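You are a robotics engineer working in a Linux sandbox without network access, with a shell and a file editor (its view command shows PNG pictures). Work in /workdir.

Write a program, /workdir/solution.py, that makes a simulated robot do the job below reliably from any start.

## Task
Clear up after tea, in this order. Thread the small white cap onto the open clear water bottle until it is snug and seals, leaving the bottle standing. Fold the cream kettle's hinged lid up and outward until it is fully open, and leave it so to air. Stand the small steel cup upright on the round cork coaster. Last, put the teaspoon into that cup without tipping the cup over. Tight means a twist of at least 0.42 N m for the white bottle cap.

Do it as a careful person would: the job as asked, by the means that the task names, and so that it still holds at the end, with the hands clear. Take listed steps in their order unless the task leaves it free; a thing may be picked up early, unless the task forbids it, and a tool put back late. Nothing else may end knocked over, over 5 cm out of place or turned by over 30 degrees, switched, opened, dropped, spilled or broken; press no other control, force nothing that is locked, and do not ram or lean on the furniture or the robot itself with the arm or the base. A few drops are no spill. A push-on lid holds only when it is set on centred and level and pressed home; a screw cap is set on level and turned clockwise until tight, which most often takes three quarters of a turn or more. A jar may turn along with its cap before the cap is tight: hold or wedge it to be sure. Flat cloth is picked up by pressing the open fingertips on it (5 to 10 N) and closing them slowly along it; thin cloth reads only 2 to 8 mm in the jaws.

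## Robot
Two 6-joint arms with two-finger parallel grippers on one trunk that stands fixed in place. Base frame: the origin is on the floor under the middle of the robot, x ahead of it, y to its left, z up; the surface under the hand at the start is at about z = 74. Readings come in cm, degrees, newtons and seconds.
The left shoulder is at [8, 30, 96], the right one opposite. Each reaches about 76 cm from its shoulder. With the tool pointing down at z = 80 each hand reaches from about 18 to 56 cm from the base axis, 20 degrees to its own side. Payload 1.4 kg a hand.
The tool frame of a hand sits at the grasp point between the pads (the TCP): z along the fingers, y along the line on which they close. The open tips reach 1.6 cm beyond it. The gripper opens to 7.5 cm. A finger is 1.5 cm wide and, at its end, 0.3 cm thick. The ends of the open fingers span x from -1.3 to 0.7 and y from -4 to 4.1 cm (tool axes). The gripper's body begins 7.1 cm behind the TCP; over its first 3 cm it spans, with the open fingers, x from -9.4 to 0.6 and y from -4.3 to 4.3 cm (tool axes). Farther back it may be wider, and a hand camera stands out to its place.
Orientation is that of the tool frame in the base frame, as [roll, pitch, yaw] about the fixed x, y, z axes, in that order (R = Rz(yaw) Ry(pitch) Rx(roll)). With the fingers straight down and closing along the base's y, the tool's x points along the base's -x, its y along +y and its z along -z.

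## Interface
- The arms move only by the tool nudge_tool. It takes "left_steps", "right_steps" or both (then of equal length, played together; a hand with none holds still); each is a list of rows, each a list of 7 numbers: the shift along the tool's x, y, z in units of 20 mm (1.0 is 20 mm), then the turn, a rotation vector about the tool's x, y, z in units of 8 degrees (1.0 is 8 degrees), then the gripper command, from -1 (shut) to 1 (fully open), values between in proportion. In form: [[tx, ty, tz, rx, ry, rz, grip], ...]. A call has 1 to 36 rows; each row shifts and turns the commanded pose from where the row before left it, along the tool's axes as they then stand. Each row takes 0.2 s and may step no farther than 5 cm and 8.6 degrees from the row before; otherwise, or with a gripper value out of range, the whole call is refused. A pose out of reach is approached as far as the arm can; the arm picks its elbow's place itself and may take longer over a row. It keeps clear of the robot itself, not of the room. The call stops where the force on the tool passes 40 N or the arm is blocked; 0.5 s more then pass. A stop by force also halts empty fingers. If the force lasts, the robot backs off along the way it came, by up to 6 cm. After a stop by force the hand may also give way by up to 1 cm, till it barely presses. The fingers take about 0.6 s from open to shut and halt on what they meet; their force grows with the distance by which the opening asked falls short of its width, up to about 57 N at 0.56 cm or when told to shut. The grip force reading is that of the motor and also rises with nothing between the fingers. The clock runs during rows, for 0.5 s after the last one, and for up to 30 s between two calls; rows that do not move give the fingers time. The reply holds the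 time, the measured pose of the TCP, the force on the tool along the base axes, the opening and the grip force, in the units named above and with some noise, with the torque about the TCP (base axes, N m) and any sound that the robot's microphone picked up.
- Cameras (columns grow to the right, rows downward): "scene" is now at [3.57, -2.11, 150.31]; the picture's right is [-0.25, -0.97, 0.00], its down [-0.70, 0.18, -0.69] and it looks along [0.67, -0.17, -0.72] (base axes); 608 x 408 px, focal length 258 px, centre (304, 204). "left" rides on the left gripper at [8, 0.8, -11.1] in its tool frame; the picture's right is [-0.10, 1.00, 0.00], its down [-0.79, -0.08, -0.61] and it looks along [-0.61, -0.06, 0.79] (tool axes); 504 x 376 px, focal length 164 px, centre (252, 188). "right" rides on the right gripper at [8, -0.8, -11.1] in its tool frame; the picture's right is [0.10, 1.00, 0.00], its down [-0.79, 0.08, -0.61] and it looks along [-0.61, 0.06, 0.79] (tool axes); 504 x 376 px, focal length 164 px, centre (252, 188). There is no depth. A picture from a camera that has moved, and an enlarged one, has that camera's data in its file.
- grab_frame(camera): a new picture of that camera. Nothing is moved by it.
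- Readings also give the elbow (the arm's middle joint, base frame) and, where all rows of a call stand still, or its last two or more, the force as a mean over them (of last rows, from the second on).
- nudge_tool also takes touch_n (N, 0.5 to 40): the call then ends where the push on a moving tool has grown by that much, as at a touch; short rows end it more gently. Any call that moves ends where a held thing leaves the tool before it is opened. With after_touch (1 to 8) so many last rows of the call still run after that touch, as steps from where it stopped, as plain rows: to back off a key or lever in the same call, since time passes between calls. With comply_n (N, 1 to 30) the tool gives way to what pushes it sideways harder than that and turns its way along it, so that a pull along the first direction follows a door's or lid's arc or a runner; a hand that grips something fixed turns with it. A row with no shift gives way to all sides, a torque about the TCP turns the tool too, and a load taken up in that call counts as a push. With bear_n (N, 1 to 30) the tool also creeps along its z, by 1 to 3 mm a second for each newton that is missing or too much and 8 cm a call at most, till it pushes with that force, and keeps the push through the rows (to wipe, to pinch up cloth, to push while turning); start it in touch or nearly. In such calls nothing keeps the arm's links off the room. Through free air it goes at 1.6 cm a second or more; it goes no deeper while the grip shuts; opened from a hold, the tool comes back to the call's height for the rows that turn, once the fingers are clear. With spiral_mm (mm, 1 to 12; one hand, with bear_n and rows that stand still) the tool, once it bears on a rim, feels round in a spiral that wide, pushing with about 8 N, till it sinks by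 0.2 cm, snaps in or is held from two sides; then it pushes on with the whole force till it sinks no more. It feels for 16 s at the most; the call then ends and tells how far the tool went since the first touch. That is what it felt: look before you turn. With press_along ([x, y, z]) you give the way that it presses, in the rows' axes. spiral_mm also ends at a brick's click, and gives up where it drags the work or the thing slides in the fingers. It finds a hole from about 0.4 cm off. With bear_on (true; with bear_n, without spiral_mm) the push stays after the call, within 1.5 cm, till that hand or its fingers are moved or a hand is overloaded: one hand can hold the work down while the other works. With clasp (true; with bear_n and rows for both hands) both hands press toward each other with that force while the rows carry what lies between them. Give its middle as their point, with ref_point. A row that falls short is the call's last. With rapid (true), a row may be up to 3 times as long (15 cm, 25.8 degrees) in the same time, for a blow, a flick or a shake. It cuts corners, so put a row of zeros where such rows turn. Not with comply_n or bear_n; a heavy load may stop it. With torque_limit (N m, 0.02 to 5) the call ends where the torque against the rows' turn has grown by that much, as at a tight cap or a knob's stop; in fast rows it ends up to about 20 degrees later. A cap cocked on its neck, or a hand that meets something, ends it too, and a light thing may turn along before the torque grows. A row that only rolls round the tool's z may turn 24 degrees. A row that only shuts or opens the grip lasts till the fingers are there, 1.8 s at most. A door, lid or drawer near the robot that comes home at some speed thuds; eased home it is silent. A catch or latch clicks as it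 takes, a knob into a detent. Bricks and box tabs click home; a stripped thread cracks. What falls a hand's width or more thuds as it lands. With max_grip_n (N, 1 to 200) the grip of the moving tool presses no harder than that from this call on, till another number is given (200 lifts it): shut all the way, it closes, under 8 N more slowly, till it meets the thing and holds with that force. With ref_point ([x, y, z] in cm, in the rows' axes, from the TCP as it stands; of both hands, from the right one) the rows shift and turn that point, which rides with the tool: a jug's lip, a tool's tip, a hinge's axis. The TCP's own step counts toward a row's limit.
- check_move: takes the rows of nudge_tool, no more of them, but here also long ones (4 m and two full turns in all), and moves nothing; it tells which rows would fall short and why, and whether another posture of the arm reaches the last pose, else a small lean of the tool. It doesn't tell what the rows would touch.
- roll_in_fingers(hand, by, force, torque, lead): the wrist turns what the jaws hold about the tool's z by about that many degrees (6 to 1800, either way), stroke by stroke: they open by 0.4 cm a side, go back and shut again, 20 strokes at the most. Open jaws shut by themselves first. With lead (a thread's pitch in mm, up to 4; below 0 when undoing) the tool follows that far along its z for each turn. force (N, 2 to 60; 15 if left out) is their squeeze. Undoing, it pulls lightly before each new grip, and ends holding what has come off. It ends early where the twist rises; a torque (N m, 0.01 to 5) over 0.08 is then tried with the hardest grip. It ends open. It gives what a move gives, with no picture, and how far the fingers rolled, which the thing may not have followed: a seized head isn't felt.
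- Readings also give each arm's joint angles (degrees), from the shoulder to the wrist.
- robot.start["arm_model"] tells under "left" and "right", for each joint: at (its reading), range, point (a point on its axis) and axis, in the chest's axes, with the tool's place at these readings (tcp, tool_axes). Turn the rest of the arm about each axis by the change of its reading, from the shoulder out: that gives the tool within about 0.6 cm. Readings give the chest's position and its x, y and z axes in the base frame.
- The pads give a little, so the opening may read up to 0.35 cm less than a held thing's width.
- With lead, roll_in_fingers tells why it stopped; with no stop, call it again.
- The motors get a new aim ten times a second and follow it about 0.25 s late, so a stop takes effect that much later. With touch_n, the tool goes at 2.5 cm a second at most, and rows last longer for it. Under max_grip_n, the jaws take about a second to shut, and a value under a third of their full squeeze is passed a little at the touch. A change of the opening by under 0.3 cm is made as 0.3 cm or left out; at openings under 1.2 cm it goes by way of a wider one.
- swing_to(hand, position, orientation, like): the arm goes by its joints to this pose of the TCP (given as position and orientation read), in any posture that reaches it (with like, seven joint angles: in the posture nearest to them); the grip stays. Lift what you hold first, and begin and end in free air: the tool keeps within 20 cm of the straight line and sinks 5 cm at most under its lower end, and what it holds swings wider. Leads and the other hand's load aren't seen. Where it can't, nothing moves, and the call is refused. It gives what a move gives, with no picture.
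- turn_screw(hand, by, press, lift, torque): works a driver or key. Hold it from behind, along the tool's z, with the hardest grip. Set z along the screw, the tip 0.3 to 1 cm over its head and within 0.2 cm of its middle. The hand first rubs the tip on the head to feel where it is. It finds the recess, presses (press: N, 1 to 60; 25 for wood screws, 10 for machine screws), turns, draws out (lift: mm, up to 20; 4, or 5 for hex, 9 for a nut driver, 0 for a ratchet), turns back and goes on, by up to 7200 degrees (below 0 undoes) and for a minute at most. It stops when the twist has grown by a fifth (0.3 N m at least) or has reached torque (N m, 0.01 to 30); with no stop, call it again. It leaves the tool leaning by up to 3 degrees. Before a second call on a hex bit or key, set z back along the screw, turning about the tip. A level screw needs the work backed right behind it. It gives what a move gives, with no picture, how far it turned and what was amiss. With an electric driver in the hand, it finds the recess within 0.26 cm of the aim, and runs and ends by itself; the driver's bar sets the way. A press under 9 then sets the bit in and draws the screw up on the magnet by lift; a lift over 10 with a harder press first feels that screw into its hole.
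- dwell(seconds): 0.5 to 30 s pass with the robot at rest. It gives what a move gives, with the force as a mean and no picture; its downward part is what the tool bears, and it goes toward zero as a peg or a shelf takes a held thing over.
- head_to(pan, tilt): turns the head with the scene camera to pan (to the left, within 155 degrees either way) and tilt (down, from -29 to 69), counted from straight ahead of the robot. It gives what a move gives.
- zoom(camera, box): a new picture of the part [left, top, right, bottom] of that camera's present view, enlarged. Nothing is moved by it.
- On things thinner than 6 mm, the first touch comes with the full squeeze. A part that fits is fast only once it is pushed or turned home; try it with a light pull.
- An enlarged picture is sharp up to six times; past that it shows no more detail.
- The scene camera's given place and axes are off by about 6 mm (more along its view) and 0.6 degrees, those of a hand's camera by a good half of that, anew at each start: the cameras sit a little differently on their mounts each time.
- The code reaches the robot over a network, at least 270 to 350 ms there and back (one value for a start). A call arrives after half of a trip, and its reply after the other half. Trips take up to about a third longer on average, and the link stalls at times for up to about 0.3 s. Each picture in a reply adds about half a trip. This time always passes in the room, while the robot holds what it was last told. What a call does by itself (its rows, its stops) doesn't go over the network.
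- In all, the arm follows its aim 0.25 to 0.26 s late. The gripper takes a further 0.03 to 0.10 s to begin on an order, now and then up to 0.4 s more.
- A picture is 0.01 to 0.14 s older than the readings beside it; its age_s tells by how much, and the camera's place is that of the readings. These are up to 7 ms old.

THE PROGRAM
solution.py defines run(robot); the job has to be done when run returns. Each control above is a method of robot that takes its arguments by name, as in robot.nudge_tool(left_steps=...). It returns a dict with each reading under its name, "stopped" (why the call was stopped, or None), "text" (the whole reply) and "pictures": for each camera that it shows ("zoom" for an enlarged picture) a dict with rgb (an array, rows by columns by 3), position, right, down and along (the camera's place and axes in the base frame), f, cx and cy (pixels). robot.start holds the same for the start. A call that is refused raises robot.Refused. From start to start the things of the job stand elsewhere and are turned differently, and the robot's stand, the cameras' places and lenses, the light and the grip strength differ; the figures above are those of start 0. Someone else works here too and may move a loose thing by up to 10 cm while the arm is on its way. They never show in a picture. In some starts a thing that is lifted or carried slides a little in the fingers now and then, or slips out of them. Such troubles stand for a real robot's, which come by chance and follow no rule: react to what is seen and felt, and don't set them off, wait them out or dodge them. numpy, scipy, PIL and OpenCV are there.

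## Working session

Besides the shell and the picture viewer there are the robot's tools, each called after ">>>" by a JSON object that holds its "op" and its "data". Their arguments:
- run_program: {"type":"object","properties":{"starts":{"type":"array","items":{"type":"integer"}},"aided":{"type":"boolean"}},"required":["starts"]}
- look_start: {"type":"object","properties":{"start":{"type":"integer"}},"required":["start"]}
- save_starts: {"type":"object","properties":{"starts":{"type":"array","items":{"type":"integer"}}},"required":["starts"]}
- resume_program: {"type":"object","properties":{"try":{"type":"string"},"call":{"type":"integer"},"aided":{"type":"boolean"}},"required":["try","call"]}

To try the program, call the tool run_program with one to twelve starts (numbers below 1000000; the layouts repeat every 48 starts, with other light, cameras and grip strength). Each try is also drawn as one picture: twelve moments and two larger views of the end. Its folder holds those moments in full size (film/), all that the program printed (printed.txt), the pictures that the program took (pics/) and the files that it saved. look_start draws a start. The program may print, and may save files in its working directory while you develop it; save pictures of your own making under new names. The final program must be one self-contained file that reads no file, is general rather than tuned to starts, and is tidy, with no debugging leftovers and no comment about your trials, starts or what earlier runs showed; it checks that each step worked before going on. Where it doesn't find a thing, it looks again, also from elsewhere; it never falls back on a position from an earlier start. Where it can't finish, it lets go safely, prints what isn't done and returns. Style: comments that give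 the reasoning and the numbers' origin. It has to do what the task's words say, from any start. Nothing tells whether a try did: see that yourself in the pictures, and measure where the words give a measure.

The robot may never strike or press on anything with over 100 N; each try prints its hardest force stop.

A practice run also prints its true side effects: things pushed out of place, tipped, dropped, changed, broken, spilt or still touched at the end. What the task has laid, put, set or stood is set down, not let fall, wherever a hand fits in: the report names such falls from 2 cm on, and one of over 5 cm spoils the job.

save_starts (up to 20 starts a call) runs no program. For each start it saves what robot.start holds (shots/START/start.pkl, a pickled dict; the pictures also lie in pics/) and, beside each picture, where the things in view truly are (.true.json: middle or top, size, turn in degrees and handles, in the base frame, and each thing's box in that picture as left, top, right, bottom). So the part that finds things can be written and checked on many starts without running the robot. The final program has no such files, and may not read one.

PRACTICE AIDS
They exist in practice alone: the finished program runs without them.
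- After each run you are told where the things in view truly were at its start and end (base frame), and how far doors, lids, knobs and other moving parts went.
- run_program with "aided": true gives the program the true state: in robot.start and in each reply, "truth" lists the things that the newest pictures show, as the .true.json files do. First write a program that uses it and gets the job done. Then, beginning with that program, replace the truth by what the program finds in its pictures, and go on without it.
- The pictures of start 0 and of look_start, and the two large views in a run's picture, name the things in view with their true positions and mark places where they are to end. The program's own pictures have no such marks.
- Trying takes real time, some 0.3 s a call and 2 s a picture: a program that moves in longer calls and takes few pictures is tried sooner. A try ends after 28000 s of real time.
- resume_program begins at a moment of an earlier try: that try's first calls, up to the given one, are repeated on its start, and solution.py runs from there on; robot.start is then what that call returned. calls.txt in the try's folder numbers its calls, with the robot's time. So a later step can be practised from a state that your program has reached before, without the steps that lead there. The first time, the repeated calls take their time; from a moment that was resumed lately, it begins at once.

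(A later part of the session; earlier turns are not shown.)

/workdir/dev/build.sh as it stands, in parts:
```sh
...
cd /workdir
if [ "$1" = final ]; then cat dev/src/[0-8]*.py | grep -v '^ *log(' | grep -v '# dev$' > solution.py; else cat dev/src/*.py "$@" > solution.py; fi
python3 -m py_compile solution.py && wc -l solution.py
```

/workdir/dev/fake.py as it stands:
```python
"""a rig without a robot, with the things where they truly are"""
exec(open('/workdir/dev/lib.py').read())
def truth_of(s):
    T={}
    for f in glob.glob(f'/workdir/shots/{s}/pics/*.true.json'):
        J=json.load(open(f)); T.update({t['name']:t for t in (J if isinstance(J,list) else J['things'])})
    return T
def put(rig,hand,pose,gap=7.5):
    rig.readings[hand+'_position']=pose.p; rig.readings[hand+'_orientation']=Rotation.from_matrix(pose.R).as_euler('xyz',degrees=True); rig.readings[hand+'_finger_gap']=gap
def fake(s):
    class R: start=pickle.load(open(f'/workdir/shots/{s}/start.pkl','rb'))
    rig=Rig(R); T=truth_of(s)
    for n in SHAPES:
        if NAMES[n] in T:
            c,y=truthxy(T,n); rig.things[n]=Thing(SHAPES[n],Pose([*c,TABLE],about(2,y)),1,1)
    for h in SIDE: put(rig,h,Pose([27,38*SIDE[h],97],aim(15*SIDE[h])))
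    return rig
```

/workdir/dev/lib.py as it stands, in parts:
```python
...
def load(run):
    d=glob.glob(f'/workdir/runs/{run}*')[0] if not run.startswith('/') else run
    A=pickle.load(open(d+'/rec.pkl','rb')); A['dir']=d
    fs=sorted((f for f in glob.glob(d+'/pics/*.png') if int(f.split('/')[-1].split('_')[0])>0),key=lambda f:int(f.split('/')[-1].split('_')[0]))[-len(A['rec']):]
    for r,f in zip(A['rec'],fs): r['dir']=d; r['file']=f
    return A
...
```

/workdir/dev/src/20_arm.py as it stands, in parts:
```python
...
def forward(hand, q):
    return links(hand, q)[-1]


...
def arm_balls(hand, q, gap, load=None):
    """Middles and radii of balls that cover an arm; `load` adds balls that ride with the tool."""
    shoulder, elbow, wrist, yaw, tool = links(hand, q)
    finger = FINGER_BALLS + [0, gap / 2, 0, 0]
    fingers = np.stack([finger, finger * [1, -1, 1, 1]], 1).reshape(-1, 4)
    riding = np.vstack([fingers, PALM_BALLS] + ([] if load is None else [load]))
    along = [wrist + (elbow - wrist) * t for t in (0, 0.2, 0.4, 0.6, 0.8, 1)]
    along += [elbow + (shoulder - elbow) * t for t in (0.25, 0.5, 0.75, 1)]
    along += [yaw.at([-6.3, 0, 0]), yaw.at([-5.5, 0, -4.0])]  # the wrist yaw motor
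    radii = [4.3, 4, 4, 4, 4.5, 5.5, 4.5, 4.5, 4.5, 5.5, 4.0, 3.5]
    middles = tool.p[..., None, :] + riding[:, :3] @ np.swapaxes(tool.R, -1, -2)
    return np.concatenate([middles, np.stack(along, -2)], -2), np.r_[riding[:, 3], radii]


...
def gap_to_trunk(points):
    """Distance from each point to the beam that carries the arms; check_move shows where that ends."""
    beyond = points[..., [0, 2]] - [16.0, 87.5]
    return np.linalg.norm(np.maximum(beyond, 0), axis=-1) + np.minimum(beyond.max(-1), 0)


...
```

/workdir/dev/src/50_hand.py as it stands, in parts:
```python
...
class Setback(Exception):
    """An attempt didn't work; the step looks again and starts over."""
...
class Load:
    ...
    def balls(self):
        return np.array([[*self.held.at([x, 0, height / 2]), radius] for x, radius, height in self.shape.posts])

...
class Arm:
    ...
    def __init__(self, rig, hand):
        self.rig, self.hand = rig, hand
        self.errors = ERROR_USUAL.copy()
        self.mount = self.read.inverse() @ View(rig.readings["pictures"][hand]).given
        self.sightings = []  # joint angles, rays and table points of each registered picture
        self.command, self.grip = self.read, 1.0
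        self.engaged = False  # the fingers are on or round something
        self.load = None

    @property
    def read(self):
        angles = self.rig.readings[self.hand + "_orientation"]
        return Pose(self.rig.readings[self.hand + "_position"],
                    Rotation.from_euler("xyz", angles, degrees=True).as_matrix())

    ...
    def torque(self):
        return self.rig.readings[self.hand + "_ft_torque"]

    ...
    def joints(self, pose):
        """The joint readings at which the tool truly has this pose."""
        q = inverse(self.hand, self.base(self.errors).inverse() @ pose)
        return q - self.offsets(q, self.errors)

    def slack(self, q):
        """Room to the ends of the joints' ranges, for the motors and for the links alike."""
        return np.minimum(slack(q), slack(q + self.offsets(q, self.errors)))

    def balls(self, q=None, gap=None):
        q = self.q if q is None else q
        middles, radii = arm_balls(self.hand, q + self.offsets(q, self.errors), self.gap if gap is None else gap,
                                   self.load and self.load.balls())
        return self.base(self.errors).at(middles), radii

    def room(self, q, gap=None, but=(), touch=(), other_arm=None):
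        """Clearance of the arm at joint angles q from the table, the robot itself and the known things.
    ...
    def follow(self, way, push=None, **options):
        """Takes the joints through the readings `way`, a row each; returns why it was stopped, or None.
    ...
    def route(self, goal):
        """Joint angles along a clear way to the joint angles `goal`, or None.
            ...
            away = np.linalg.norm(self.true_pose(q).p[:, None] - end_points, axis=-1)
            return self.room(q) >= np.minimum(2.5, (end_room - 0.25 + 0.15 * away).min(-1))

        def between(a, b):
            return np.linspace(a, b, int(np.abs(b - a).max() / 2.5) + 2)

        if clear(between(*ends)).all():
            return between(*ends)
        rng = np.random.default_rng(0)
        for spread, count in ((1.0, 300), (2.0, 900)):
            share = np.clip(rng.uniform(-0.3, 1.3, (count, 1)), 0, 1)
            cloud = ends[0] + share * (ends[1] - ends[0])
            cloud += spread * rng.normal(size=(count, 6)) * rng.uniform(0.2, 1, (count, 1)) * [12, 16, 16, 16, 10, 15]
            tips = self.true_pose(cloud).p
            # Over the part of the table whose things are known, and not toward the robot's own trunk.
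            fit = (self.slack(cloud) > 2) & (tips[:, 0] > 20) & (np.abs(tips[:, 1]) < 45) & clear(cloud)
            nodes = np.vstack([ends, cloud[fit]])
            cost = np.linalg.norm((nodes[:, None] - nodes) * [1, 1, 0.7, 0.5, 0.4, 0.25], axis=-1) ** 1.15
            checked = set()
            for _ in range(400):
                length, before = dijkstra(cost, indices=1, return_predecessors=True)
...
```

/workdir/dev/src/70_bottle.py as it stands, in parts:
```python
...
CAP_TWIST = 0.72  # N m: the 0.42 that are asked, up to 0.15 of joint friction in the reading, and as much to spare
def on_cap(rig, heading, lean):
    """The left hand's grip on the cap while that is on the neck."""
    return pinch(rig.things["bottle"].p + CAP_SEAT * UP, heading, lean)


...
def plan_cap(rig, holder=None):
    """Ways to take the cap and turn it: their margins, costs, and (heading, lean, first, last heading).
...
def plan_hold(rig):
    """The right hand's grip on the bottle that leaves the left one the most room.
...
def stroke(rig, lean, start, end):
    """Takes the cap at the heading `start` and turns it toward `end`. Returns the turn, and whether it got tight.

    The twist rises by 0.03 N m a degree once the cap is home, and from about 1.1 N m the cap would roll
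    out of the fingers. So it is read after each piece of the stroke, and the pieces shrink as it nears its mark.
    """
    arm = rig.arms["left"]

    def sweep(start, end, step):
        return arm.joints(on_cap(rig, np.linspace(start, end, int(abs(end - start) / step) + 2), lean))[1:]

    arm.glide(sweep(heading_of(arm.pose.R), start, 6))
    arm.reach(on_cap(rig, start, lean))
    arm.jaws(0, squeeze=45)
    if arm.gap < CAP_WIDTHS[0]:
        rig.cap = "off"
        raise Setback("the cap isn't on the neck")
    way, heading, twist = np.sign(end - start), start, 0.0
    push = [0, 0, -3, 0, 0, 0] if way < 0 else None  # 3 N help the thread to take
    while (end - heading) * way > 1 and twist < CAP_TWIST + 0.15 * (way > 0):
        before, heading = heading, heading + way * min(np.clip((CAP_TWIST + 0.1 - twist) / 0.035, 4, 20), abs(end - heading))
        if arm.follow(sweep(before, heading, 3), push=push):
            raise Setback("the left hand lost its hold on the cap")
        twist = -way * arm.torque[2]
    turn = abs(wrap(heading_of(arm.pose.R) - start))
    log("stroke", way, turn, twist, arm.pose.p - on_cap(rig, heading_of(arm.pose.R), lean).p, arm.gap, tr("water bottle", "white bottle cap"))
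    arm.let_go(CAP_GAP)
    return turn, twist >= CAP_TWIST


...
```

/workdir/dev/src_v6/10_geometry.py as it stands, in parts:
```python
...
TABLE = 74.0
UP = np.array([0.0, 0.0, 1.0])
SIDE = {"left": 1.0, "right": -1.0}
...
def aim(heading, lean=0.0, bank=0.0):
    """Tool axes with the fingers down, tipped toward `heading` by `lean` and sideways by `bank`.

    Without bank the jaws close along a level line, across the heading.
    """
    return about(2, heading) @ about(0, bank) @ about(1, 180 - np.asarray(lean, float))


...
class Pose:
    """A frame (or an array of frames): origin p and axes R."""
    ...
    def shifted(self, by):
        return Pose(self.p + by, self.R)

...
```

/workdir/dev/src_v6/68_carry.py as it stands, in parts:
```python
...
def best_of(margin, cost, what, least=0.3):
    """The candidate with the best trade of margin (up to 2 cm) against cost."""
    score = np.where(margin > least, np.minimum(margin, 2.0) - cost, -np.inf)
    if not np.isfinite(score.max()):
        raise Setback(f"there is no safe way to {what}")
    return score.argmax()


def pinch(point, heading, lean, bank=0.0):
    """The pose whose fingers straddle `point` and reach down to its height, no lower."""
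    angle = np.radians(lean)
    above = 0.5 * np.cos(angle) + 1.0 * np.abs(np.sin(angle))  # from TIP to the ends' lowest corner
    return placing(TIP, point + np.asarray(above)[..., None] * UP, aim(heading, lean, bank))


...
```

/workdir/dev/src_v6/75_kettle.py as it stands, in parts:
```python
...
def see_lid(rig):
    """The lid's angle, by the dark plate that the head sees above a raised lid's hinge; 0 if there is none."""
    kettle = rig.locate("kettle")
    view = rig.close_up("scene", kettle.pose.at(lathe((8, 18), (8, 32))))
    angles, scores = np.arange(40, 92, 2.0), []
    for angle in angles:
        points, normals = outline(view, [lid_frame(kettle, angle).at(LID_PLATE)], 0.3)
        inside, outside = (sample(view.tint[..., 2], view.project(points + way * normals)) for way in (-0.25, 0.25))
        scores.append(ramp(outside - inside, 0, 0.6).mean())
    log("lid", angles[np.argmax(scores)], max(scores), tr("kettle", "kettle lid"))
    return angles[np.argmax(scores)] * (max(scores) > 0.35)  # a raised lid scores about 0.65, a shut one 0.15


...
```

>>> {"op": "run_program", "data": {"starts": [3,11], "aided": true}}

```text
start 3: the program ran to its end; ended at 452 s after 267 calls; force stops 0; side effects: none; picture: runs/029_start3/film.png
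truly, at the start (base frame, cm): water bottle middle [41.3, 8.6, 82.9], turned 54.0 degrees; kettle lid middle [64.5, 8.1, 93.9], turned to -0.0 degrees (shut 0.0, open 82.0); steel cup middle [55.5, -23.4, 76.6], turned 111.0 degrees; coaster middle [51.3, -4.7, 74.3], turned 46.0 degrees; teaspoon middle [42.8, -16.1, 74.7], turned 101.0 degrees; white bottle cap middle [38.8, 19.2, 74.8], turned -135.0 degrees; wipe pack lid middle [37.5, 53.8, 79.0], turned to -0.0 degrees (shut 0.0, open 150.0); wet wipe pack middle [37.4, 53.7, 76.6], turned 157.0 degrees; steel flask middle [63.0, 52.9, 84.6], turned 105.0 degrees; kettle middle [66.5, 10.1, 83.8], turned 45.0 degrees; blue bottle cap middle [76.1, 32.2, 89.8], turned -135.0 degrees; frosted bottle middle [76.1, 32.2, 82.1], turned -135.0 degrees; white strainer collar middle [55.5, 64.5, 75.8], turned -135.0 degrees; crumpled wipe middle [48.7, 71.2, 74.8], its own corners [[51.7, 77.5, 74.5], [43.8, 73.5, 75.0], [44.7, 64.2, 74.9], [55.6, 76.0, 74.3]], 51% lying open
truly, at the end (base frame, cm): water bottle middle [41.5, 8.5, 82.9], turned 50.0 degrees; kettle lid middle [68.0, 11.6, 99.6], turned to 82.0 degrees (shut 0.0, open 82.0); steel cup middle [51.0, -4.9, 77.2], turned 105.0 degrees; coaster middle [51.3, -4.7, 74.3], turned 46.0 degrees; teaspoon middle [53.6, -6.3, 79.4], turned 151.0 degrees; wipe pack lid middle [37.5, 53.8, 79.0], turned to -0.0 degrees (shut 0.0, open 150.0); wet wipe pack middle [37.4, 53.7, 76.6], turned 157.0 degrees; white bottle cap middle [41.5, 8.5, 91.3], turned 113.0 degrees; steel flask middle [63.0, 52.9, 84.6], turned 105.0 degrees
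truly, parts that move: kettle lid turns from 0 (shut) to 82 (open) degrees: -0 at the start, -0 to 82 on the way, 82 at the end; wipe pack lid turns from 0 (shut) to 150 (open) degrees: -0 at the start, -0 to -0 on the way, -0 at the end; kettle switch turns from 0 (shut) to 14 (open) degrees: -0 at the start, -0 to -0 on the way, 0 at the end
All is done.

start 11: the program ran to its end; ended at 93 s after 65 calls; force stops 0; side effects: none; picture: runs/029_start11/film.png
truly, at the start (base frame, cm): water bottle middle [40.5, 18.6, 82.9], turned 3.0 degrees; kettle lid middle [61.3, -7.0, 93.9], turned to -0.0 degrees (shut 0.0, open 82.0); steel cup middle [42.8, -36.4, 76.6], turned -60.0 degrees; coaster middle [42.3, -3.1, 74.3], turned -88.0 degrees; teaspoon middle [30.8, -2.0, 74.7], turned 69.0 degrees; white bottle cap middle [51.0, 18.9, 74.8], turned -180.0 degrees; kettle switch middle [66.5, -16.8, 76.2], turned to -0.0 degrees (shut 0.0, open 14.0); kettle middle [64.1, -7.1, 83.8], turned 0.0 degrees; wipe pack lid middle [74.5, 31.5, 79.0], turned to -0.0 degrees (shut 0.0, open 150.0); wet wipe pack middle [74.5, 31.5, 76.6], turned 112.0 degrees; battery middle [60.5, -61.0, 74.5], turned 90.0 degrees; battery middle [63.0, -61.0, 74.5], turned -100.0 degrees; drying cloth middle [77.9, -47.2, 74.1], its own corners [[88.5, -31.3, 74.2], [62.9, -36.3, 74.5], [67.7, -62.2, 74.1], [93.2, -57.1, 74.3]], 100% lying open
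truly, at the end (base frame, cm): water bottle middle [40.5, 18.6, 82.9], turned 3.0 degrees; kettle lid middle [61.3, -7.0, 93.9], turned to -0.0 degrees (shut 0.0, open 82.0); steel cup middle [42.8, -36.4, 76.6], turned -60.0 degrees; coaster middle [42.3, -3.1, 74.3], turned -88.0 degrees; teaspoon middle [30.8, -2.0, 74.7], turned 69.0 degrees; white bottle cap middle [51.0, 18.9, 74.8], turned -180.0 degrees
truly, parts that move: kettle lid turns from 0 (shut) to 82 (open) degrees: -0 at the start, -0 to -0 on the way, -0 at the end; kettle switch turns from 0 (shut) to 14 (open) degrees: -0 at the start, -0 to -0 on the way, -0 at the end; wipe pack lid turns from 0 (shut) to 150 (open) degrees: -0 at the start, -0 to -0 on the way, -0 at the end
Setback: no clear way for the right hand.
Setback: no clear way for the right hand.
Setback: no clear way for the right hand.
Setback: no clear way for the right hand.
Setback: no clear way for the right hand.
Setback: no clear way for the right hand.
Setback: no clear way for the right hand.
Setback: no clear way for the right hand.
Setback: no clear way for the right hand.
Setback: no clear way for the right hand.
Setback: no clear way for the right hand.
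Setback: no clear way for the right hand.
Setback: no clear way for the right hand.
Setback: no clear way for the right hand.
Setback: no clear way for the right hand.
Setback: no clear way for the right hand.
Not done: screw the cap onto the bottle; open the kettle's lid; stand the cup on the coaster; put the spoon into the cup.
```

```bash
cd /workdir && grep -v "^  #" runs/029_start3/log.txt | grep -v "^spot" | cut -c1-250; sed -n 28,45p runs/029_start11/log.txt | cut -c1-200
```

```text
found kettle scene [64.08  8.29 74.  ] 0.99 1.0 kettle:[66.5, 10.1, 83.8] y45.0 t0
found bottle scene [40.88  8.92 74.  ] 1.0 1.0 water bottle:[41.3, 8.6, 82.9] y54.0 t0
found coaster scene [51.07 -4.4  74.  ] 1.0 1.0 coaster:[51.3, -4.7, 74.3] y46.0 t0
found cup scene [ 55.45 -23.37  74.  ] 1.0 1.0 steel cup:[55.5, -23.4, 76.6] y111.0 t0
found spoon scene [ 42.41 -15.96  74.  ] 0.92 1.0 teaspoon:[42.8, -16.1, 74.7] y101.0 t0
found cap scene [38.31 19.58 74.  ] 1.0 1.0 white bottle cap:[38.8, 19.2, 74.8] y-135.0 t0
STEP screw the cap onto the bottle
hold 78.0 85.0 11.4 1.25 -0.87
again bottle scene [40.88  8.92 74.  ] [40.87  8.92 74.  ] 1.0 1.0 water bottle:[41.3, 8.6, 82.9] y54.0 t0
hand sees bottle [-0.3   0.21  0.13] [ 0.21 -0.12  0.  ] 0.67 0.79 water bottle:[41.3, 8.6, 82.9] y54.0 t0
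held bottle [40.87  8.92 74.  ] [40.82  8.93 91.9 ] 0.91 0.73 water bottle:[41.3, 8.6, 83.0] y53.0 t0
cap 50.0 5.0 30.0 -90.0
again cap left [38.31 19.58 74.  ] [38.31 19.57 74.  ] 1.0 1.0 white bottle cap:[38.8, 19.2, 74.8] y-135.0 t0
again cap left [38.31 19.57 74.  ] [38.29 19.53 74.  ] 1.0 1.0 white bottle cap:[38.8, 19.2, 74.8] y-135.0 t0
in hand cap 4.16 [np.float64(1.0), np.float64(1.0)] 0.6 [-0.01  0.14 -0.   -0.   -0.07 -0.  ] [38.03 19.83 77.01] white bottle cap:[38.5, 19.3, 77.8] y-135.0 t1
in hand cap 4.16 [np.float64(0.94), np.float64(0.94)] 0.56 [-0.    0.02  0.    0.   -0.07  0.  ] [40.84  8.96 94.02] white bottle cap:[41.3, 8.7, 94.8] y-154.0 t0
seat 0.2 [ 0.06 -0.01 -0.88]
stroke -1.0 119.58 0.07 [-0.07  0.04  0.04] 4.19 water bottle:[41.2, 8.6, 83.0] y53.0 t0 white bottle cap:[41.2, 8.7, 91.7] y87.0 t0
stroke -1.0 119.27 0.1 [-0.18  0.02 -0.03] 4.19 water bottle:[41.2, 8.7, 83.0] y53.0 t0 white bottle cap:[41.2, 8.7, 91.5] y-32.0 t0
stroke -1.0 119.61 0.14 [-0.06 -0.   -0.1 ] 4.19 water bottle:[41.3, 8.6, 83.0] y53.0 t0 white bottle cap:[41.3, 8.6, 91.4] y-152.0 t0
stroke -1.0 85.12 0.72 [-0.04  0.07 -0.15] 4.19 water bottle:[41.3, 8.7, 83.0] y52.0 t0 white bottle cap:[41.4, 8.7, 91.3] y124.0 t1
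stroke -1.0 13.44 1.08 [ 0.14 -0.02 -0.08] 4.19 water bottle:[41.5, 8.6, 83.0] y50.0 t0 white bottle cap:[41.6, 8.6, 91.3] y112.0 t0
lid 48.0 0.31 kettle:[66.5, 10.1, 83.8] y45.0 t0 kettle lid:[64.5, 8.1, 93.9] yNone tNone
STEP open the kettle's lid
lid 48.0 0.3 kettle:[66.5, 10.1, 83.8] y45.0 t0 kettle lid:[64.5, 8.1, 93.9] yNone tNone
take the knob left -25.0 70.0 2.78
press right 45.0 86.0 0.84
prop right 35.0 86.0 2.24
push left -25.0 82.0 2.38
again kettle scene [64.08  8.29 74.  ] [64.09  8.27 74.  ] 0.96 0.26 kettle:[66.5, 10.1, 83.8] y45.0 t0
tug 6.0 0.26 2.24 None
tug 8.0 0.22 2.24 None
tug 10.0 0.26 2.24 None
tug 12.0 0.22 2.24 None
tug 14.0 0.29 2.24 None
tug 16.0 0.18 2.24 None
tug 18.0 0.2 2.24 None
tug 20.0 0.15 2.24 None
tug 22.0 3.54 2.24 None
lid 82.0 0.56 kettle:[66.5, 10.0, 83.8] y45.0 t0 kettle lid:[68.0, 11.6, 99.6] yNone tNone
STEP stand the cup on the coaster
cup plan right -30.0 0.0 -1.0 0.0 2.85
again cup right [ 55.44 -23.37  74.  ] [ 55.44 -23.34  74.  ] 1.0 0.87 steel cup:[55.5, -23.4, 76.6] y111.0 t0
again cup right [ 55.44 -23.34  74.  ] [ 55.49 -23.35  74.  ] 1.0 0.8 steel cup:[55.5, -23.4, 76.6] y111.0 t0
in hand cup 0.56 [np.float64(1.0), np.float64(1.0)] 0.55 [-0.52 -0.08 -0.07  0.    1.08 -0.  ] [ 55.55 -23.8   76.51] steel cup:[55.5, -23.7, 79.1] y105.0 t4
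again coaster right [51.07 -4.4  74.  ] [51.04 -4.53 74.  ] 1.0 0.54 coaster:[51.3, -4.7, 74.3] y46.0 t0
in hand cup 0.56 [np.float64(1.0), np.float64(1.0)] 0.56 [ 0.13 -0.01  0.27 -0.    0.83  0.  ] [50.82 -4.42 77.4 ] steel cup:[50.9, -4.6, 80.0] y105.0 t2
lid 82.0 0.66 kettle:[66.5, 10.0, 83.8] y45.0 t0 kettle lid:[68.0, 11.6, 99.6] yNone tNone
STEP put the spoon into the cup
spoon plan right 180.0 0.0 150.0 3.1
again spoon right [ 42.43 -15.97  74.  ] [ 42.5  -15.97  74.  ] 0.82 1.0 teaspoon:[42.8, -16.1, 74.7] y101.0 t0
again spoon right [ 42.5  -15.97  74.  ] [ 42.63 -16.04  74.  ] 0.85 1.0 teaspoon:[42.8, -16.1, 74.7] y101.0 t0
in hand spoon 0.66 [np.float64(0.97), np.float64(0.99)] 0.69 [ 0.1  -0.06  0.14  0.   -1.11 -0.  ] [ 42.41 -15.94  76.7 ] teaspoon:[42.6, -16.1, 77.6] y101.0 t0
again cup right [50.89 -4.68 74.6 ] [51.03 -4.79 74.6 ] 1.0 0.28 steel cup:[51.0, -4.9, 77.2] y105.0 t0
in hand spoon 0.66 [np.float64(0.65), np.float64(0.62)] 0.68 [-0.11  0.09  0.12 -0.   -0.79 -0.  ] [55.57 -7.08 85.46] teaspoon:[55.2, -7.0, 86.1] y149.0 t42
lid 82.0 0.73 kettle:[66.5, 10.0, 83.8] y45.0 t0 kettle lid:[68.0, 11.6, 99.6] yNone tNone
  #42 68.1 l n=1 [26.34 37.92 97.9 ] F [-1.6, 0.5, -2.5] T [0.02, -0.02, 0.01] g 7.49 0.1  
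  #43 69.1 r n=1 [ 25.71 -23.9   98.01] F [1.6, 0.7, -0.6] T [-0.06, -0.05, 0.02] g 7.49 0.1  
SETBACK no clear way for the right hand
  #44 70.2 l n=1 [26.24 37.94 97.94] F [-1.7, -1.6, -1.3] T [0.04, -0.03, 0.02] g 7.49 0.1  
  #45 71.3 r n=1 [ 25.57 -23.88  98.02] F [3.5, 0.1, 1.8] T [-0.07, -0.02, -0.01] g 7.49 0.1  
SETBACK no clear way for the right hand
  #46 72.4 l n=1 [26.19 37.9  97.97] F [2.5, 0.1, 0.4] T [0.05, -0.03, -0.02] g 7.49 0.1  
  #47 73.4 r n=1 [ 25.56 -23.82  98.03] F [1.4, -0.2, 0.8] T [-0.03, -0.02, 0.0] g 7.49 0.0  
SETBACK no clear way for the right hand
  #48 74.6 l n=1 [26.11 37.88 97.99] F [-0.1, -1.5, -1.4] T [0.01, -0.01, 0.03] g 7.49 0.0  
  #49 75.7 r n=1 [ 25.59 -23.8   98.03] F [2.5, -0.7, 2.0] T [-0.08, 0.02, 0.02] g 7.49 0.1  
SETBACK no clear way for the right hand
  #50 76.8 l n=1 [26.05 37.79 98.08] F [1.6, 0.9, 0.8] T [0.0, 0.02, -0.07] g 7.49 0.1  
  #51 77.9 r n=1 [ 25.6  -23.88  98.03] F [-0.4, 0.6, 0.5] T [-0.06, 0.03, -0.01] g 7.49 0.0  
SETBACK no clear way for the right hand
  #52 79.0 l n=1 [25.95 37.77 97.92] F [-2.3, 0.2, -1.2] T [-0.04, -0.06, -0.03] g 7.49 0.1  
  #53 80.1 r n=1 [ 25.63 -23.76  98.01] F [0.8, -2.1, 2.9] T [-0.07, 0.04, 0.03] g 7.49 0.1  
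SETBACK no clear way for the right hand
```

```bash
cd /workdir && cat > dev/t31.py <<'E'
exec(open('/workdir/dev/fake.py').read())
def log(*a): print(*a)
A=load('029_start11'); rig=fake(11)
for h in SIDE: rig.arms[h].errors=A['errors'][h]
grip,ahead=plan_hold(rig); arm=rig.arms['right']
q=arm.joints(grip.shifted(-7*ahead)); print(q,arm.room(q),arm.room(arm.q),arm.slack(q))
m,r=arm.balls(q); print((gap_to_trunk(m)-r).round(1)); print((m[:,2]-TABLE-r).round(1))
m,r=arm.balls(arm.q); print((gap_to_trunk(m)-r).round(1))
print(arm.room(np.linspace(arm.q,q,30)))
t=time.time(); w=arm.route(q); print(w is None,time.time()-t)
E
python3 dev/t31.py
```

```text
hold 22.0 79.0 10.0 1.38 -1.1
[ 72.52  43.09 116.26 -53.24  49.35  12.94] 1.3801143580759039 2.451211983325649 34.75759050005487
[16.  19.  14.3 17.5 12.1 15.6  9.2 13.1  6.3 10.3  7.5 11.   6.5  8.3  4.1  1.4  4.5  4.2  3.9  2.9  2.   6.4 10.6 14.8 18.6 21.8 17.9 13.1  8.3  2.4  6.4  7.1]
[ 9.3  9.3  9.5  9.5 10.  10.  10.8 10.8 10.7 10.7 15.4 15.4 10.7 15.1 13.3 13.9 10.   7.5  5.   1.6 15.4 19.9 24.1 28.3 32.1 35.3 31.4 26.6 21.8 15.9 19.3 20.3]
[14.1 12.1 14.9 12.9 16.1 14.  17.9 15.7 19.7 17.7 23.  20.8 19.2 21.9 22.9 26.2 22.4 21.3 20.5 19.  32.  30.8 29.9 29.7 29.5 28.8 23.2 16.6 10.   2.5 29.1 32.3]
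[ 2.45  2.45  2.45  2.45  2.45  2.46  2.46  2.46  2.46  2.46  2.46  2.46  2.45  2.45  2.45  2.45  2.45  2.45  2.45  2.45  2.45  2.44  2.44  2.44  2.04  1.16 -0.15 -0.2
  1.41  1.38]
True 0.2011103630065918
```

```bash
cd /workdir && python3 - <<'E'
def sub(f,a,b):
    s=open('dev/src/'+f).read(); assert s.count(a)==1,(f,a,s.count(a)); open('dev/src/'+f,'w').write(s.replace(a,b))
sub('20_arm.py','for t in (0.25, 0.5, 0.75, 1)]','for t in (0.25, 0.5, 0.75)]')
sub('20_arm.py','4.5, 4.5, 4.5, 5.5, 4.0, 3.5]','4.5, 4.5, 4.5, 4.0, 3.5]')
sub('70_bottle.py','''The twist rises by 0.03 N m a degree once''','''The twist rises by up to 0.06 N m a degree once''')
sub('70_bottle.py','''        before, heading = heading, heading + way * min(np.clip((CAP_TWIST + 0.1 - twist) / 0.035, 4, 20), abs(end - heading))
        if arm.follow(sweep(before, heading, 3), push=push):
            raise Setback("the left hand lost its hold on the cap")
        twist = -way * arm.torque[2]
''','''        piece = way * min(max((CAP_TWIST + 0.1 - twist) / 0.06, 3), abs(end - heading))
        if arm.follow(sweep(heading, heading + piece, 3), push=push):
            raise Setback("the left hand lost its hold on the cap")
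        heading, twist = heading + piece, -way * arm.torque[2]
''')
sub('75_kettle.py','np.arange(40, 92, 2.0), []','np.arange(62, 92, 2.0), []')
sub('50_hand.py','''        rng = np.random.default_rng(0)
''','')
sub('50_hand.py','''            share = np.clip(rng.uniform(''','''            share = np.clip(self.random.uniform(''')
sub('50_hand.py','''spread * rng.normal(size=(count, 6)) * rng.uniform(0.2, 1, (count, 1)) * [12, 16, 16, 16, 10, 15]''','''spread * self.random.normal(0, [12, 16, 16, 16, 10, 15], (count, 6)) * self.random.uniform(0.2, 1, (count, 1))''')
sub('50_hand.py','''        self.load = None

    @property
    def read''','''        self.load = None
        self.random = np.random.default_rng(0)

    @property
    def read''')
E
cat > dev/t32.py <<'E'
"""routes offline: park -> hold standoff -> park, cap grip, neck ..."""
exec(open('/workdir/dev/fake.py').read())
for s in range(36):
    rig=fake(s); R=rig.arms['right']; L=rig.arms['left']; out=[]
    def go(arm,pose,gap=7.5):
        put(rig,arm.hand,arm.read,gap)
        t=time.time(); w=arm.route(arm.joints(pose)); out.append('FAIL' if w is None else f'{len(w)}/{time.time()-t:.1f}')
        put(rig,arm.hand,forward(arm.hand,arm.joints(pose)),gap)
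    grip,ahead=plan_hold(rig); go(R,grip.shifted(-7*ahead)); put(rig,'right',forward('right',R.joints(grip)),6.4)
    m,c,w=plan_cap(rig); h,l,f,e=w[best_of(m,c,'cap')]
    go(L,pinch(rig.things['cap'].p+6.2*UP,h,l),6.5); rig.things.pop('cap'); go(L,on_cap(rig,f,l).shifted(3*UP),4.2)
    P=on_cap(rig,e,l); put(rig,'left',forward('left',L.joints(P.shifted(-7*P.R[:,2]))),5.6)
    put(rig,'right',forward('right',R.joints(grip.shifted(-7*grip.R[:,2]))))
    go(L,Pose([27,38,97],aim(15))); go(R,Pose([27,-38,97],aim(-15)))
    print(s,out)
E
python3 dev/t32.py; dev/build.sh
```

```text
0 ['44/0.0', '22/0.0', '18/0.0', '35/0.0', '58/0.0']
1 ['69/0.0', '28/0.0', '25/0.0', '23/0.0', '66/0.2']
2 ['77/0.0', '29/0.0', '34/0.0', '28/0.0', '78/0.3']
3 ['78/0.0', '29/0.0', '37/0.0', '44/0.0', '74/0.0']
4 ['72/0.0', '39/0.0', '63/0.0', '16/0.0', '76/0.1']
5 ['73/0.0', '26/0.0', '49/0.0', '26/0.0', '85/0.2']
6 ['63/0.0', '30/0.0', '31/0.0', '33/0.0', '63/0.0']
7 ['63/0.0', '49/0.0', '34/0.0', '33/0.0', '63/0.0']
8 ['82/0.4', '27/0.0', '33/0.0', '30/0.0', '72/0.1']
9 ['62/0.1', '48/0.0', '23/0.1', '23/0.0', '66/0.1']
10 ['73/0.3', '24/0.0', '30/0.0', '25/0.0', '73/0.2']
11 ['67/0.0', '41/0.0', '59/0.0', '20/0.0', '69/0.1']
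12 ['70/0.2', '22/0.0', '42/0.1', '28/0.0', '70/0.1']
13 ['63/0.0', '32/0.0', '33/0.0', '26/0.0', '63/0.0']
14 ['78/0.1', '31/0.0', '36/0.0', '20/0.0', '67/0.2']
15 ['80/0.1', '51/0.0', '28/0.0', '34/0.0', '79/0.2']
16 ['70/0.1', '32/0.0', '33/0.0', '21/0.0', '66/0.2']
17 ['48/0.0', '24/0.0', '23/0.0', '38/0.0', '47/0.0']
18 ['66/0.0', '26/0.0', '51/0.0', '34/0.0', '72/0.1']
19 ['75/0.0', '27/0.0', '23/0.0', '37/0.0', '74/0.0']
20 ['77/0.0', '24/0.0', '25/0.0', '33/0.0', '73/0.0']
21 ['64/0.0', '17/0.0', '31/0.0', '29/0.0', '64/0.0']
22 ['73/0.1', '23/0.0', '36/0.0', '34/0.0', '77/0.1']
23 ['77/0.2', '27/0.0', '30/0.0', '27/0.0', '74/0.3']
24 ['63/0.0', '27/0.0', '30/0.0', '25/0.0', '63/0.0']
25 ['80/0.6', '21/0.0', '32/0.0', '29/0.0', '75/0.1']
26 ['44/0.0', '24/0.0', '25/0.0', '33/0.0', '44/0.0']
27 ['61/0.1', '53/0.0', '28/0.0', '29/0.0', '66/0.3']
28 ['68/0.0', '20/0.0', '27/0.0', '36/0.0', '66/0.0']
29 ['60/0.0', '25/0.0', '51/0.0', '17/0.0', '77/0.0']
30 ['72/0.1', '22/0.0', '52/0.0', '28/0.0', '77/0.1']
31 ['74/0.0', '26/0.0', '25/0.0', '34/0.0', '74/0.0']
32 ['73/0.1', '22/0.0', '36/0.0', '24/0.0', '67/0.2']
33 ['73/0.0', '32/0.0', '54/0.0', '19/0.0', '75/0.0']
34 ['77/0.0', '51/0.0', '50/0.0', '24/0.0', '85/0.1']
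35 ['65/0.1', '19/0.0', '27/0.0', '33/0.0', '67/0.0']
1743 solution.py
```

```bash
cd /workdir && cat > dev/sum.sh <<'E'
#!/bin/bash
# sum.sh RUNPREFIX : one compact block per start
for d in /workdir/runs/$1*; do f=$d/log.txt; echo "== $(basename $d)"
grep -h "^hold\|^cap \|^hand sees\|^seat" $f | sed 's/water bottle:.*//' | tr '\n' '|' | tr -s ' '; echo
grep -h "^stroke" $f | awk '{printf "%s/%s ", $3*-$2, $4}'; grep -h "^tug" $f | tail -1 | cut -c1-30 | tr '\n' ' '; grep -h "^lid" $f | awk '{printf "L%s/%s ", $2, $3}'; echo
grep -h "^SETBACK\|plan " $f | tr '\n' '|' | cut -c1-700; echo
done
E
chmod +x dev/sum.sh
```

```text
(no output)
```

>>> {"op": "run_program", "data": {"starts": [11,2,12,4,5,8], "aided": true}}

```text
start 11: the program ran to its end; ended at 475 s after 288 calls; force stops 0; side effects: none; picture: runs/030_start11/film.png
truly, at the start (base frame, cm): water bottle middle [40.5, 18.6, 82.9], turned 3.0 degrees; kettle lid middle [61.3, -7.0, 93.9], turned to -0.0 degrees (shut 0.0, open 82.0); steel cup middle [42.8, -36.4, 76.6], turned -60.0 degrees; coaster middle [42.3, -3.1, 74.3], turned -88.0 degrees; teaspoon middle [30.8, -2.0, 74.7], turned 69.0 degrees; white bottle cap middle [51.0, 18.9, 74.8], turned -180.0 degrees; kettle switch middle [66.5, -16.8, 76.2], turned to -0.0 degrees (shut 0.0, open 14.0); kettle middle [64.1, -7.1, 83.8], turned 0.0 degrees; wipe pack lid middle [74.5, 31.5, 79.0], turned to -0.0 degrees (shut 0.0, open 150.0); wet wipe pack middle [74.5, 31.5, 76.6], turned 112.0 degrees; battery middle [60.5, -61.0, 74.5], turned 90.0 degrees; battery middle [63.0, -61.0, 74.5], turned -100.0 degrees; drying cloth middle [77.9, -47.2, 74.1], its own corners [[88.5, -31.3, 74.2], [62.9, -36.3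, 74.5], [67.7, -62.2, 74.1], [93.2, -57.1, 74.3]], 100% lying open
truly, at the end (base frame, cm): water bottle middle [40.8, 18.3, 82.9], turned -4.0 degrees; kettle lid middle [66.3, -7.2, 99.6], turned to 81.9 degrees (shut 0.0, open 82.0); steel cup middle [41.6, -3.3, 77.2], turned -24.0 degrees; coaster middle [42.3, -3.1, 74.3], turned -89.0 degrees; teaspoon middle [41.5, -6.2, 79.5], turned 88.0 degrees; white bottle cap middle [40.8, 18.3, 91.3], turned -151.0 degrees
truly, parts that move: kettle lid turns from 0 (shut) to 82 (open) degrees: -0 at the start, -0 to 82 on the way, 81.9 at the end; kettle switch turns from 0 (shut) to 14 (open) degrees: -0 at the start, -0 to -0 on the way, 0 at the end; wipe pack lid turns from 0 (shut) to 150 (open) degrees: -0 at the start, -0 to -0 on the way, -0 at the end
All is done.

start 2: the program ran to its end; ended at 840 s after 567 calls; force stops 0; side effects: none; picture: runs/030_start2/film.png
truly, at the start (base frame, cm): water bottle middle [56.1, 4.3, 82.9], turned -26.0 degrees; kettle lid middle [65.7, -9.9, 93.9], turned to -0.0 degrees (shut 0.0, open 82.0); steel cup middle [52.6, -29.0, 76.6], turned -64.0 degrees; coaster middle [46.6, -14.1, 74.3], turned 19.0 degrees; teaspoon middle [33.0, -13.7, 74.7], turned 62.0 degrees; white bottle cap middle [55.4, 16.0, 74.8], turned -180.0 degrees; kettle switch middle [70.9, -19.7, 76.2], turned to -0.0 degrees (shut 0.0, open 14.0); kettle middle [68.5, -10.0, 83.8], turned 0.0 degrees; battery middle [60.5, -56.0, 74.5], turned 90.0 degrees; wipe pack lid middle [74.5, 36.5, 79.0], turned to -0.0 degrees (shut 0.0, open 150.0); wet wipe pack middle [74.5, 36.5, 76.6], turned 112.0 degrees; battery middle [63.0, -56.0, 74.5],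 turned -100.0 degrees; used battery box middle [58.0, -65.5, 76.2], turned -180.0 degrees; drying cloth middle [77.9, -42.2, 74.1], its own corners [[88.5, -26.3, 74.2], [62.9, -31.3, 74.5], [67.7, -57.2, 74.1], [93.2, -52.1, 74.3]], 100% lying open
truly, at the end (base frame, cm): water bottle middle [56.4, 4.3, 82.9], turned -33.0 degrees; kettle lid middle [70.7, -10.1, 99.6], turned to 81.7 degrees (shut 0.0, open 82.0); steel cup middle [46.3, -14.5, 77.2], turned -70.0 degrees; coaster middle [46.6, -14.1, 74.3], turned 19.0 degrees; teaspoon middle [48.2, -16.8, 79.5], turned 137.0 degrees; battery middle [60.5, -56.0, 74.5], turned 90.0 degrees
truly, parts that move: kettle lid turns from 0 (shut) to 82 (open) degrees: -0 at the start, -0 to 82 on the way, 81.7 at the end; kettle switch turns from 0 (shut) to 14 (open) degrees: -0 at the start, -0 to -0 on the way, 0 at the end; wipe pack lid turns from 0 (shut) to 150 (open) degrees: -0 at the start, -0 to -0 on the way, -0 at the end
Setback: the spoon slipped out of the fingers.
Setback: the knob isn't between the fingers.
Setback: the knob isn't between the fingers.
Setback: the knob isn't between the fingers.
Setback: the knob isn't between the fingers.
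Setback: the knob isn't between the fingers.
Setback: the knob isn't between the fingers.
Setback: the knob isn't between the fingers.
Setback: the knob isn't between the fingers.
Setback: the knob isn't between the fingers.
Setback: the knob isn't between the fingers.
Setback: the knob isn't between the fingers.
Not done: open the kettle's lid; stand the cup on the coaster; put the spoon into the cup.

start 12: the program ran to its end; ended at 873 s after 568 calls; force stops 0; side effects: none; picture: runs/030_start12/film.png
truly, at the start (base frame, cm): water bottle middle [62.4, 18.3, 82.9], turned -105.0 degrees; kettle lid middle [67.7, 0.1, 93.9], turned to -0.0 degrees (shut 0.0, open 82.0); steel cup middle [52.4, -16.5, 76.6], turned 57.0 degrees; coaster middle [51.4, 3.8, 74.3], turned 146.0 degrees; teaspoon middle [37.0, 1.1, 74.7], turned -101.0 degrees; white bottle cap middle [57.4, 26.0, 74.8], turned -180.0 degrees; used battery box middle [53.0, -55.5, 76.2], turned -180.0 degrees; wipe pack lid middle [69.5, 46.5, 79.0], turned to -0.0 degrees (shut 0.0, open 150.0); drying cloth middle [72.9, -32.2, 74.1], its own corners [[83.5, -16.3, 74.2], [57.9, -21.3, 74.5], [62.7, -47.2, 74.1], [88.2, -42.1, 74.3]], 100% lying open; wet wipe pack middle [69.5, 46.5, 76.6], turned 112.0 degrees; kettle switch middle [72.9, -9.7, 76.2], turned to -0.0 degrees (shut 0.0, open 14.0); kettle middle [70.5, 0.0, 83.8], turned 0.0 degrees
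truly, at the end (base frame, cm): water bottle middle [61.9, 17.9, 82.9], turned -110.0 degrees; kettle lid middle [73.0, 0.1, 99.6], turned to 82.0 degrees (shut 0.0, open 82.0); steel cup middle [51.3, 4.1, 77.2], turned 48.0 degrees; coaster middle [51.4, 3.8, 74.3], turned 146.0 degrees; teaspoon middle [52.1, 6.9, 79.4], turned -106.0 degrees; battery middle [55.5, -46.0, 74.5], turned 90.0 degrees; used battery box middle [53.0, -55.5, 76.2], turned -180.0 degrees; battery middle [58.0, -46.0, 74.5], turned -100.0 degrees; white bottle cap middle [61.9, 17.9, 91.3], turned 131.0 degrees
truly, parts that move: kettle lid turns from 0 (shut) to 82 (open) degrees: -0 at the start, -0 to 82 on the way, 82 at the end; wipe pack lid turns from 0 (shut) to 150 (open) degrees: -0 at the start, -0 to -0 on the way, -0 at the end; kettle switch turns from 0 (shut) to 14 (open) degrees: -0 at the start, -0 to -0 on the way, 0 at the end
Setback: the knob isn't between the fingers.
Setback: the knob isn't between the fingers.
Setback: the knob isn't between the fingers.
Setback: the knob isn't between the fingers.
Setback: the knob isn't between the fingers.
Setback: the knob isn't between the fingers.
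Setback: the knob isn't between the fingers.
Setback: the knob isn't between the fingers.
Setback: the knob isn't between the fingers.
Setback: the knob isn't between the fingers.
Setback: the knob isn't between the fingers.
Not done: open the kettle's lid; stand the cup on the coaster; put the spoon into the cup.

start 4: the program ran to its end; ended at 476 s after 288 calls; force stops 0; side effects: none; picture: runs/030_start4/film.png
truly, at the start (base frame, cm): water bottle middle [39.5, 24.1, 82.9], turned -91.0 degrees; kettle lid middle [61.2, 0.1, 93.9], turned to -0.0 degrees (shut 0.0, open 82.0); steel cup middle [34.8, -17.7, 76.6], turned 147.0 degrees; coaster middle [45.3, 0.8, 74.3], turned -171.0 degrees; teaspoon middle [31.1, -3.7, 74.7], turned 39.0 degrees; white bottle cap middle [50.9, 26.0, 74.8], turned -180.0 degrees; battery middle [55.5, -46.0, 74.5], turned 90.0 degrees; used battery box middle [53.0, -55.5, 76.2], turned -180.0 degrees; kettle switch middle [66.4, -9.7, 76.2], turned to -0.0 degrees (shut 0.0, open 14.0); drying cloth middle [72.9, -32.2, 74.1], its own corners [[83.5, -16.3, 74.2], [57.9, -21.3, 74.5], [62.7, -47.2, 74.1], [88.2, -42.1, 74.3]], 100% lying open; kettle middle [64.0, 0.0, 83.8], turned 0.0 degrees; wipe pack lid middle [69.5, 46.5, 79.0], turned to -0.0 degrees (shut 0.0, open 150.0); wet wipe pack middle [69.5, 46.5, 76.6], turned 112.0 degrees
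truly, at the end (base frame, cm): water bottle middle [39.6, 24.1, 82.9], turned -92.0 degrees; kettle lid middle [66.2, -0.4, 99.6], turned to 81.8 degrees (shut 0.0, open 82.0); steel cup middle [44.8, 0.5, 77.2], turned -173.0 degrees; coaster middle [45.3, 0.8, 74.3], turned -171.0 degrees; teaspoon middle [45.0, -2.4, 79.4], turned 96.0 degrees; white bottle cap middle [39.6, 24.1, 91.3], turned -154.0 degrees; battery middle [55.5, -46.0, 74.5], turned 90.0 degrees; used battery box middle [53.0, -55.5, 76.2], turned -180.0 degrees; battery middle [58.0, -46.0, 74.5], turned -100.0 degrees
truly, parts that move: kettle lid turns from 0 (shut) to 82 (open) degrees: -0 at the start, -0 to 82 on the way, 81.8 at the end; kettle switch turns from 0 (shut) to 14 (open) degrees: -0 at the start, -0 to -0 on the way, 0 at the end; wipe pack lid turns from 0 (shut) to 150 (open) degrees: -0 at the start, -0 to -0 on the way, -0 at the end
All is done.

start 5: the program ran to its end; ended at 458 s after 281 calls; force stops 0; side effects: none; picture: runs/030_start5/film.png
truly, at the start (base frame, cm): water bottle middle [38.9, 8.8, 82.9], turned 59.0 degrees; kettle lid middle [61.6, -4.9, 93.9], turned to -0.0 degrees (shut 0.0, open 82.0); steel cup middle [44.8, -27.7, 76.6], turned 5.0 degrees; coaster middle [45.0, -6.5, 74.3], turned 6.0 degrees; teaspoon middle [28.0, -7.2, 74.7], turned 84.0 degrees; white bottle cap middle [51.3, 21.0, 74.8], turned -180.0 degrees; battery middle [55.5, -51.0, 74.5], turned 90.0 degrees; battery middle [58.0, -51.0, 74.5], turned -100.0 degrees; wipe pack lid middle [69.5, 41.5, 79.0], turned to -0.0 degrees (shut 0.0, open 150.0); kettle switch middle [66.8, -14.7, 76.2], turned to -0.0 degrees (shut 0.0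, open 14.0); wet wipe pack middle [69.5, 41.5, 76.6], turned 112.0 degrees; kettle middle [64.4, -5.0, 83.8], turned 0.0 degrees; used battery box middle [53.0, -60.5, 76.2], turned -180.0 degrees; drying cloth middle [72.9, -37.2, 74.1], its own corners [[83.5, -21.3, 74.2], [57.9, -26.3, 74.5], [62.7, -52.2, 74.1], [88.2, -47.1, 74.3]], 100% lying open
truly, at the end (base frame, cm): water bottle middle [39.1, 8.5, 82.9], turned 55.0 degrees; kettle lid middle [66.6, -5.0, 99.6], turned to 81.9 degrees (shut 0.0, open 82.0); steel cup middle [44.4, -6.2, 77.2], turned -4.0 degrees; coaster middle [45.0, -6.5, 74.3], turned 6.0 degrees; teaspoon middle [43.5, -9.0, 79.4], turned 77.0 degrees; white bottle cap middle [39.1, 8.5, 91.3], turned 161.0 degrees; battery middle [55.5, -51.0, 74.5], turned 90.0 degrees; battery middle [58.0, -51.0, 74.5], turned -100.0 degrees; used battery box middle [53.0, -60.5, 76.2], turned -180.0 degrees
truly, parts that move: kettle lid turns from 0 (shut) to 82 (open) degrees: -0 at the start, -0 to 82 on the way, 81.9 at the end; wipe pack lid turns from 0 (shut) to 150 (open) degrees: -0 at the start, -0 to -0 on the way, -0 at the end; kettle switch turns from 0 (shut) to 14 (open) degrees: -0 at the start, -0 to -0 on the way, 0 at the end
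All is done.

start 8: the program ran to its end; ended at 949 s after 631 calls; force stops 0; side effects: none; picture: runs/030_start8/film.png
truly, at the start (base frame, cm): water bottle middle [58.5, 13.4, 82.9], turned -94.0 degrees; kettle lid middle [61.3, -1.1, 93.9], turned to -0.0 degrees (shut 0.0, open 82.0); steel cup middle [55.0, -20.7, 76.6], turned -31.0 degrees; coaster middle [44.4, -5.8, 74.3], turned -70.0 degrees; teaspoon middle [34.1, -2.9, 74.7], turned 82.0 degrees; white bottle cap middle [51.0, 24.8, 74.8], turned -180.0 degrees; battery middle [63.0, -51.0, 74.5], turned -100.0 degrees; kettle switch middle [66.5, -10.9, 76.2], turned to -0.0 degrees (shut 0.0, open 14.0); used battery box middle [58.0, -60.5, 76.2], turned -180.0 degrees; wipe pack lid middle [74.5, 41.5, 79.0], turned to -0.0 degrees (shut 0.0, open 150.0); kettle middle [64.1, -1.2, 83.8], turned 0.0 degrees; wet wipe pack middle [74.5, 41.5, 76.6], turned 112.0 degrees; drying cloth middle [77.9, -37.2, 74.1], its own corners [[88.5, -21.3, 74.2], [62.9, -26.3, 74.5], [67.7, -52.2, 74.1], [93.2, -47.1, 74.3]], 100% lying open
truly, at the end (base frame, cm): water bottle middle [58.2, 12.9, 82.9], turned -95.0 degrees; kettle lid middle [66.4, -1.5, 99.6], turned to 81.8 degrees (shut 0.0, open 82.0); steel cup middle [47.6, -17.9, 76.6], turned -30.0 degrees; coaster middle [44.4, -5.8, 74.3], turned -70.0 degrees; teaspoon middle [34.1, -2.9, 74.7], turned 82.0 degrees; white bottle cap middle [58.2, 12.9, 91.3], turned 137.0 degrees; battery middle [60.5, -51.0, 74.5], turned 90.0 degrees; used battery box middle [58.0, -60.5, 76.2], turned -180.0 degrees; battery middle [63.0, -51.0, 74.5], turned -100.0 degrees
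truly, parts that move: kettle lid turns from 0 (shut) to 82 (open) degrees: -0 at the start, -0 to 82 on the way, 81.8 at the end; kettle switch turns from 0 (shut) to 14 (open) degrees: -0 at the start, -0 to -0 on the way, 0 at the end; wipe pack lid turns from 0 (shut) to 150 (open) degrees: -0 at the start, -0 to -0 on the way, -0 at the end
Setback: there is no safe way to screw the cap on.
Setback: there is no safe way to screw the cap on.
Setback: there is no safe way to screw the cap on.
Setback: there is no safe way to screw the cap on.
Setback: the knob slipped from the fingers.
Setback: the knob isn't between the fingers.
Setback: the knob isn't between the fingers.
Setback: the knob isn't between the fingers.
Setback: the knob isn't between the fingers.
Setback: the knob isn't between the fingers.
Setback: the knob isn't between the fingers.
Setback: the knob isn't between the fingers.
Setback: the knob isn't between the fingers.
Not done: open the kettle's lid; stand the cup on the coaster; put the spoon into the cup.
```

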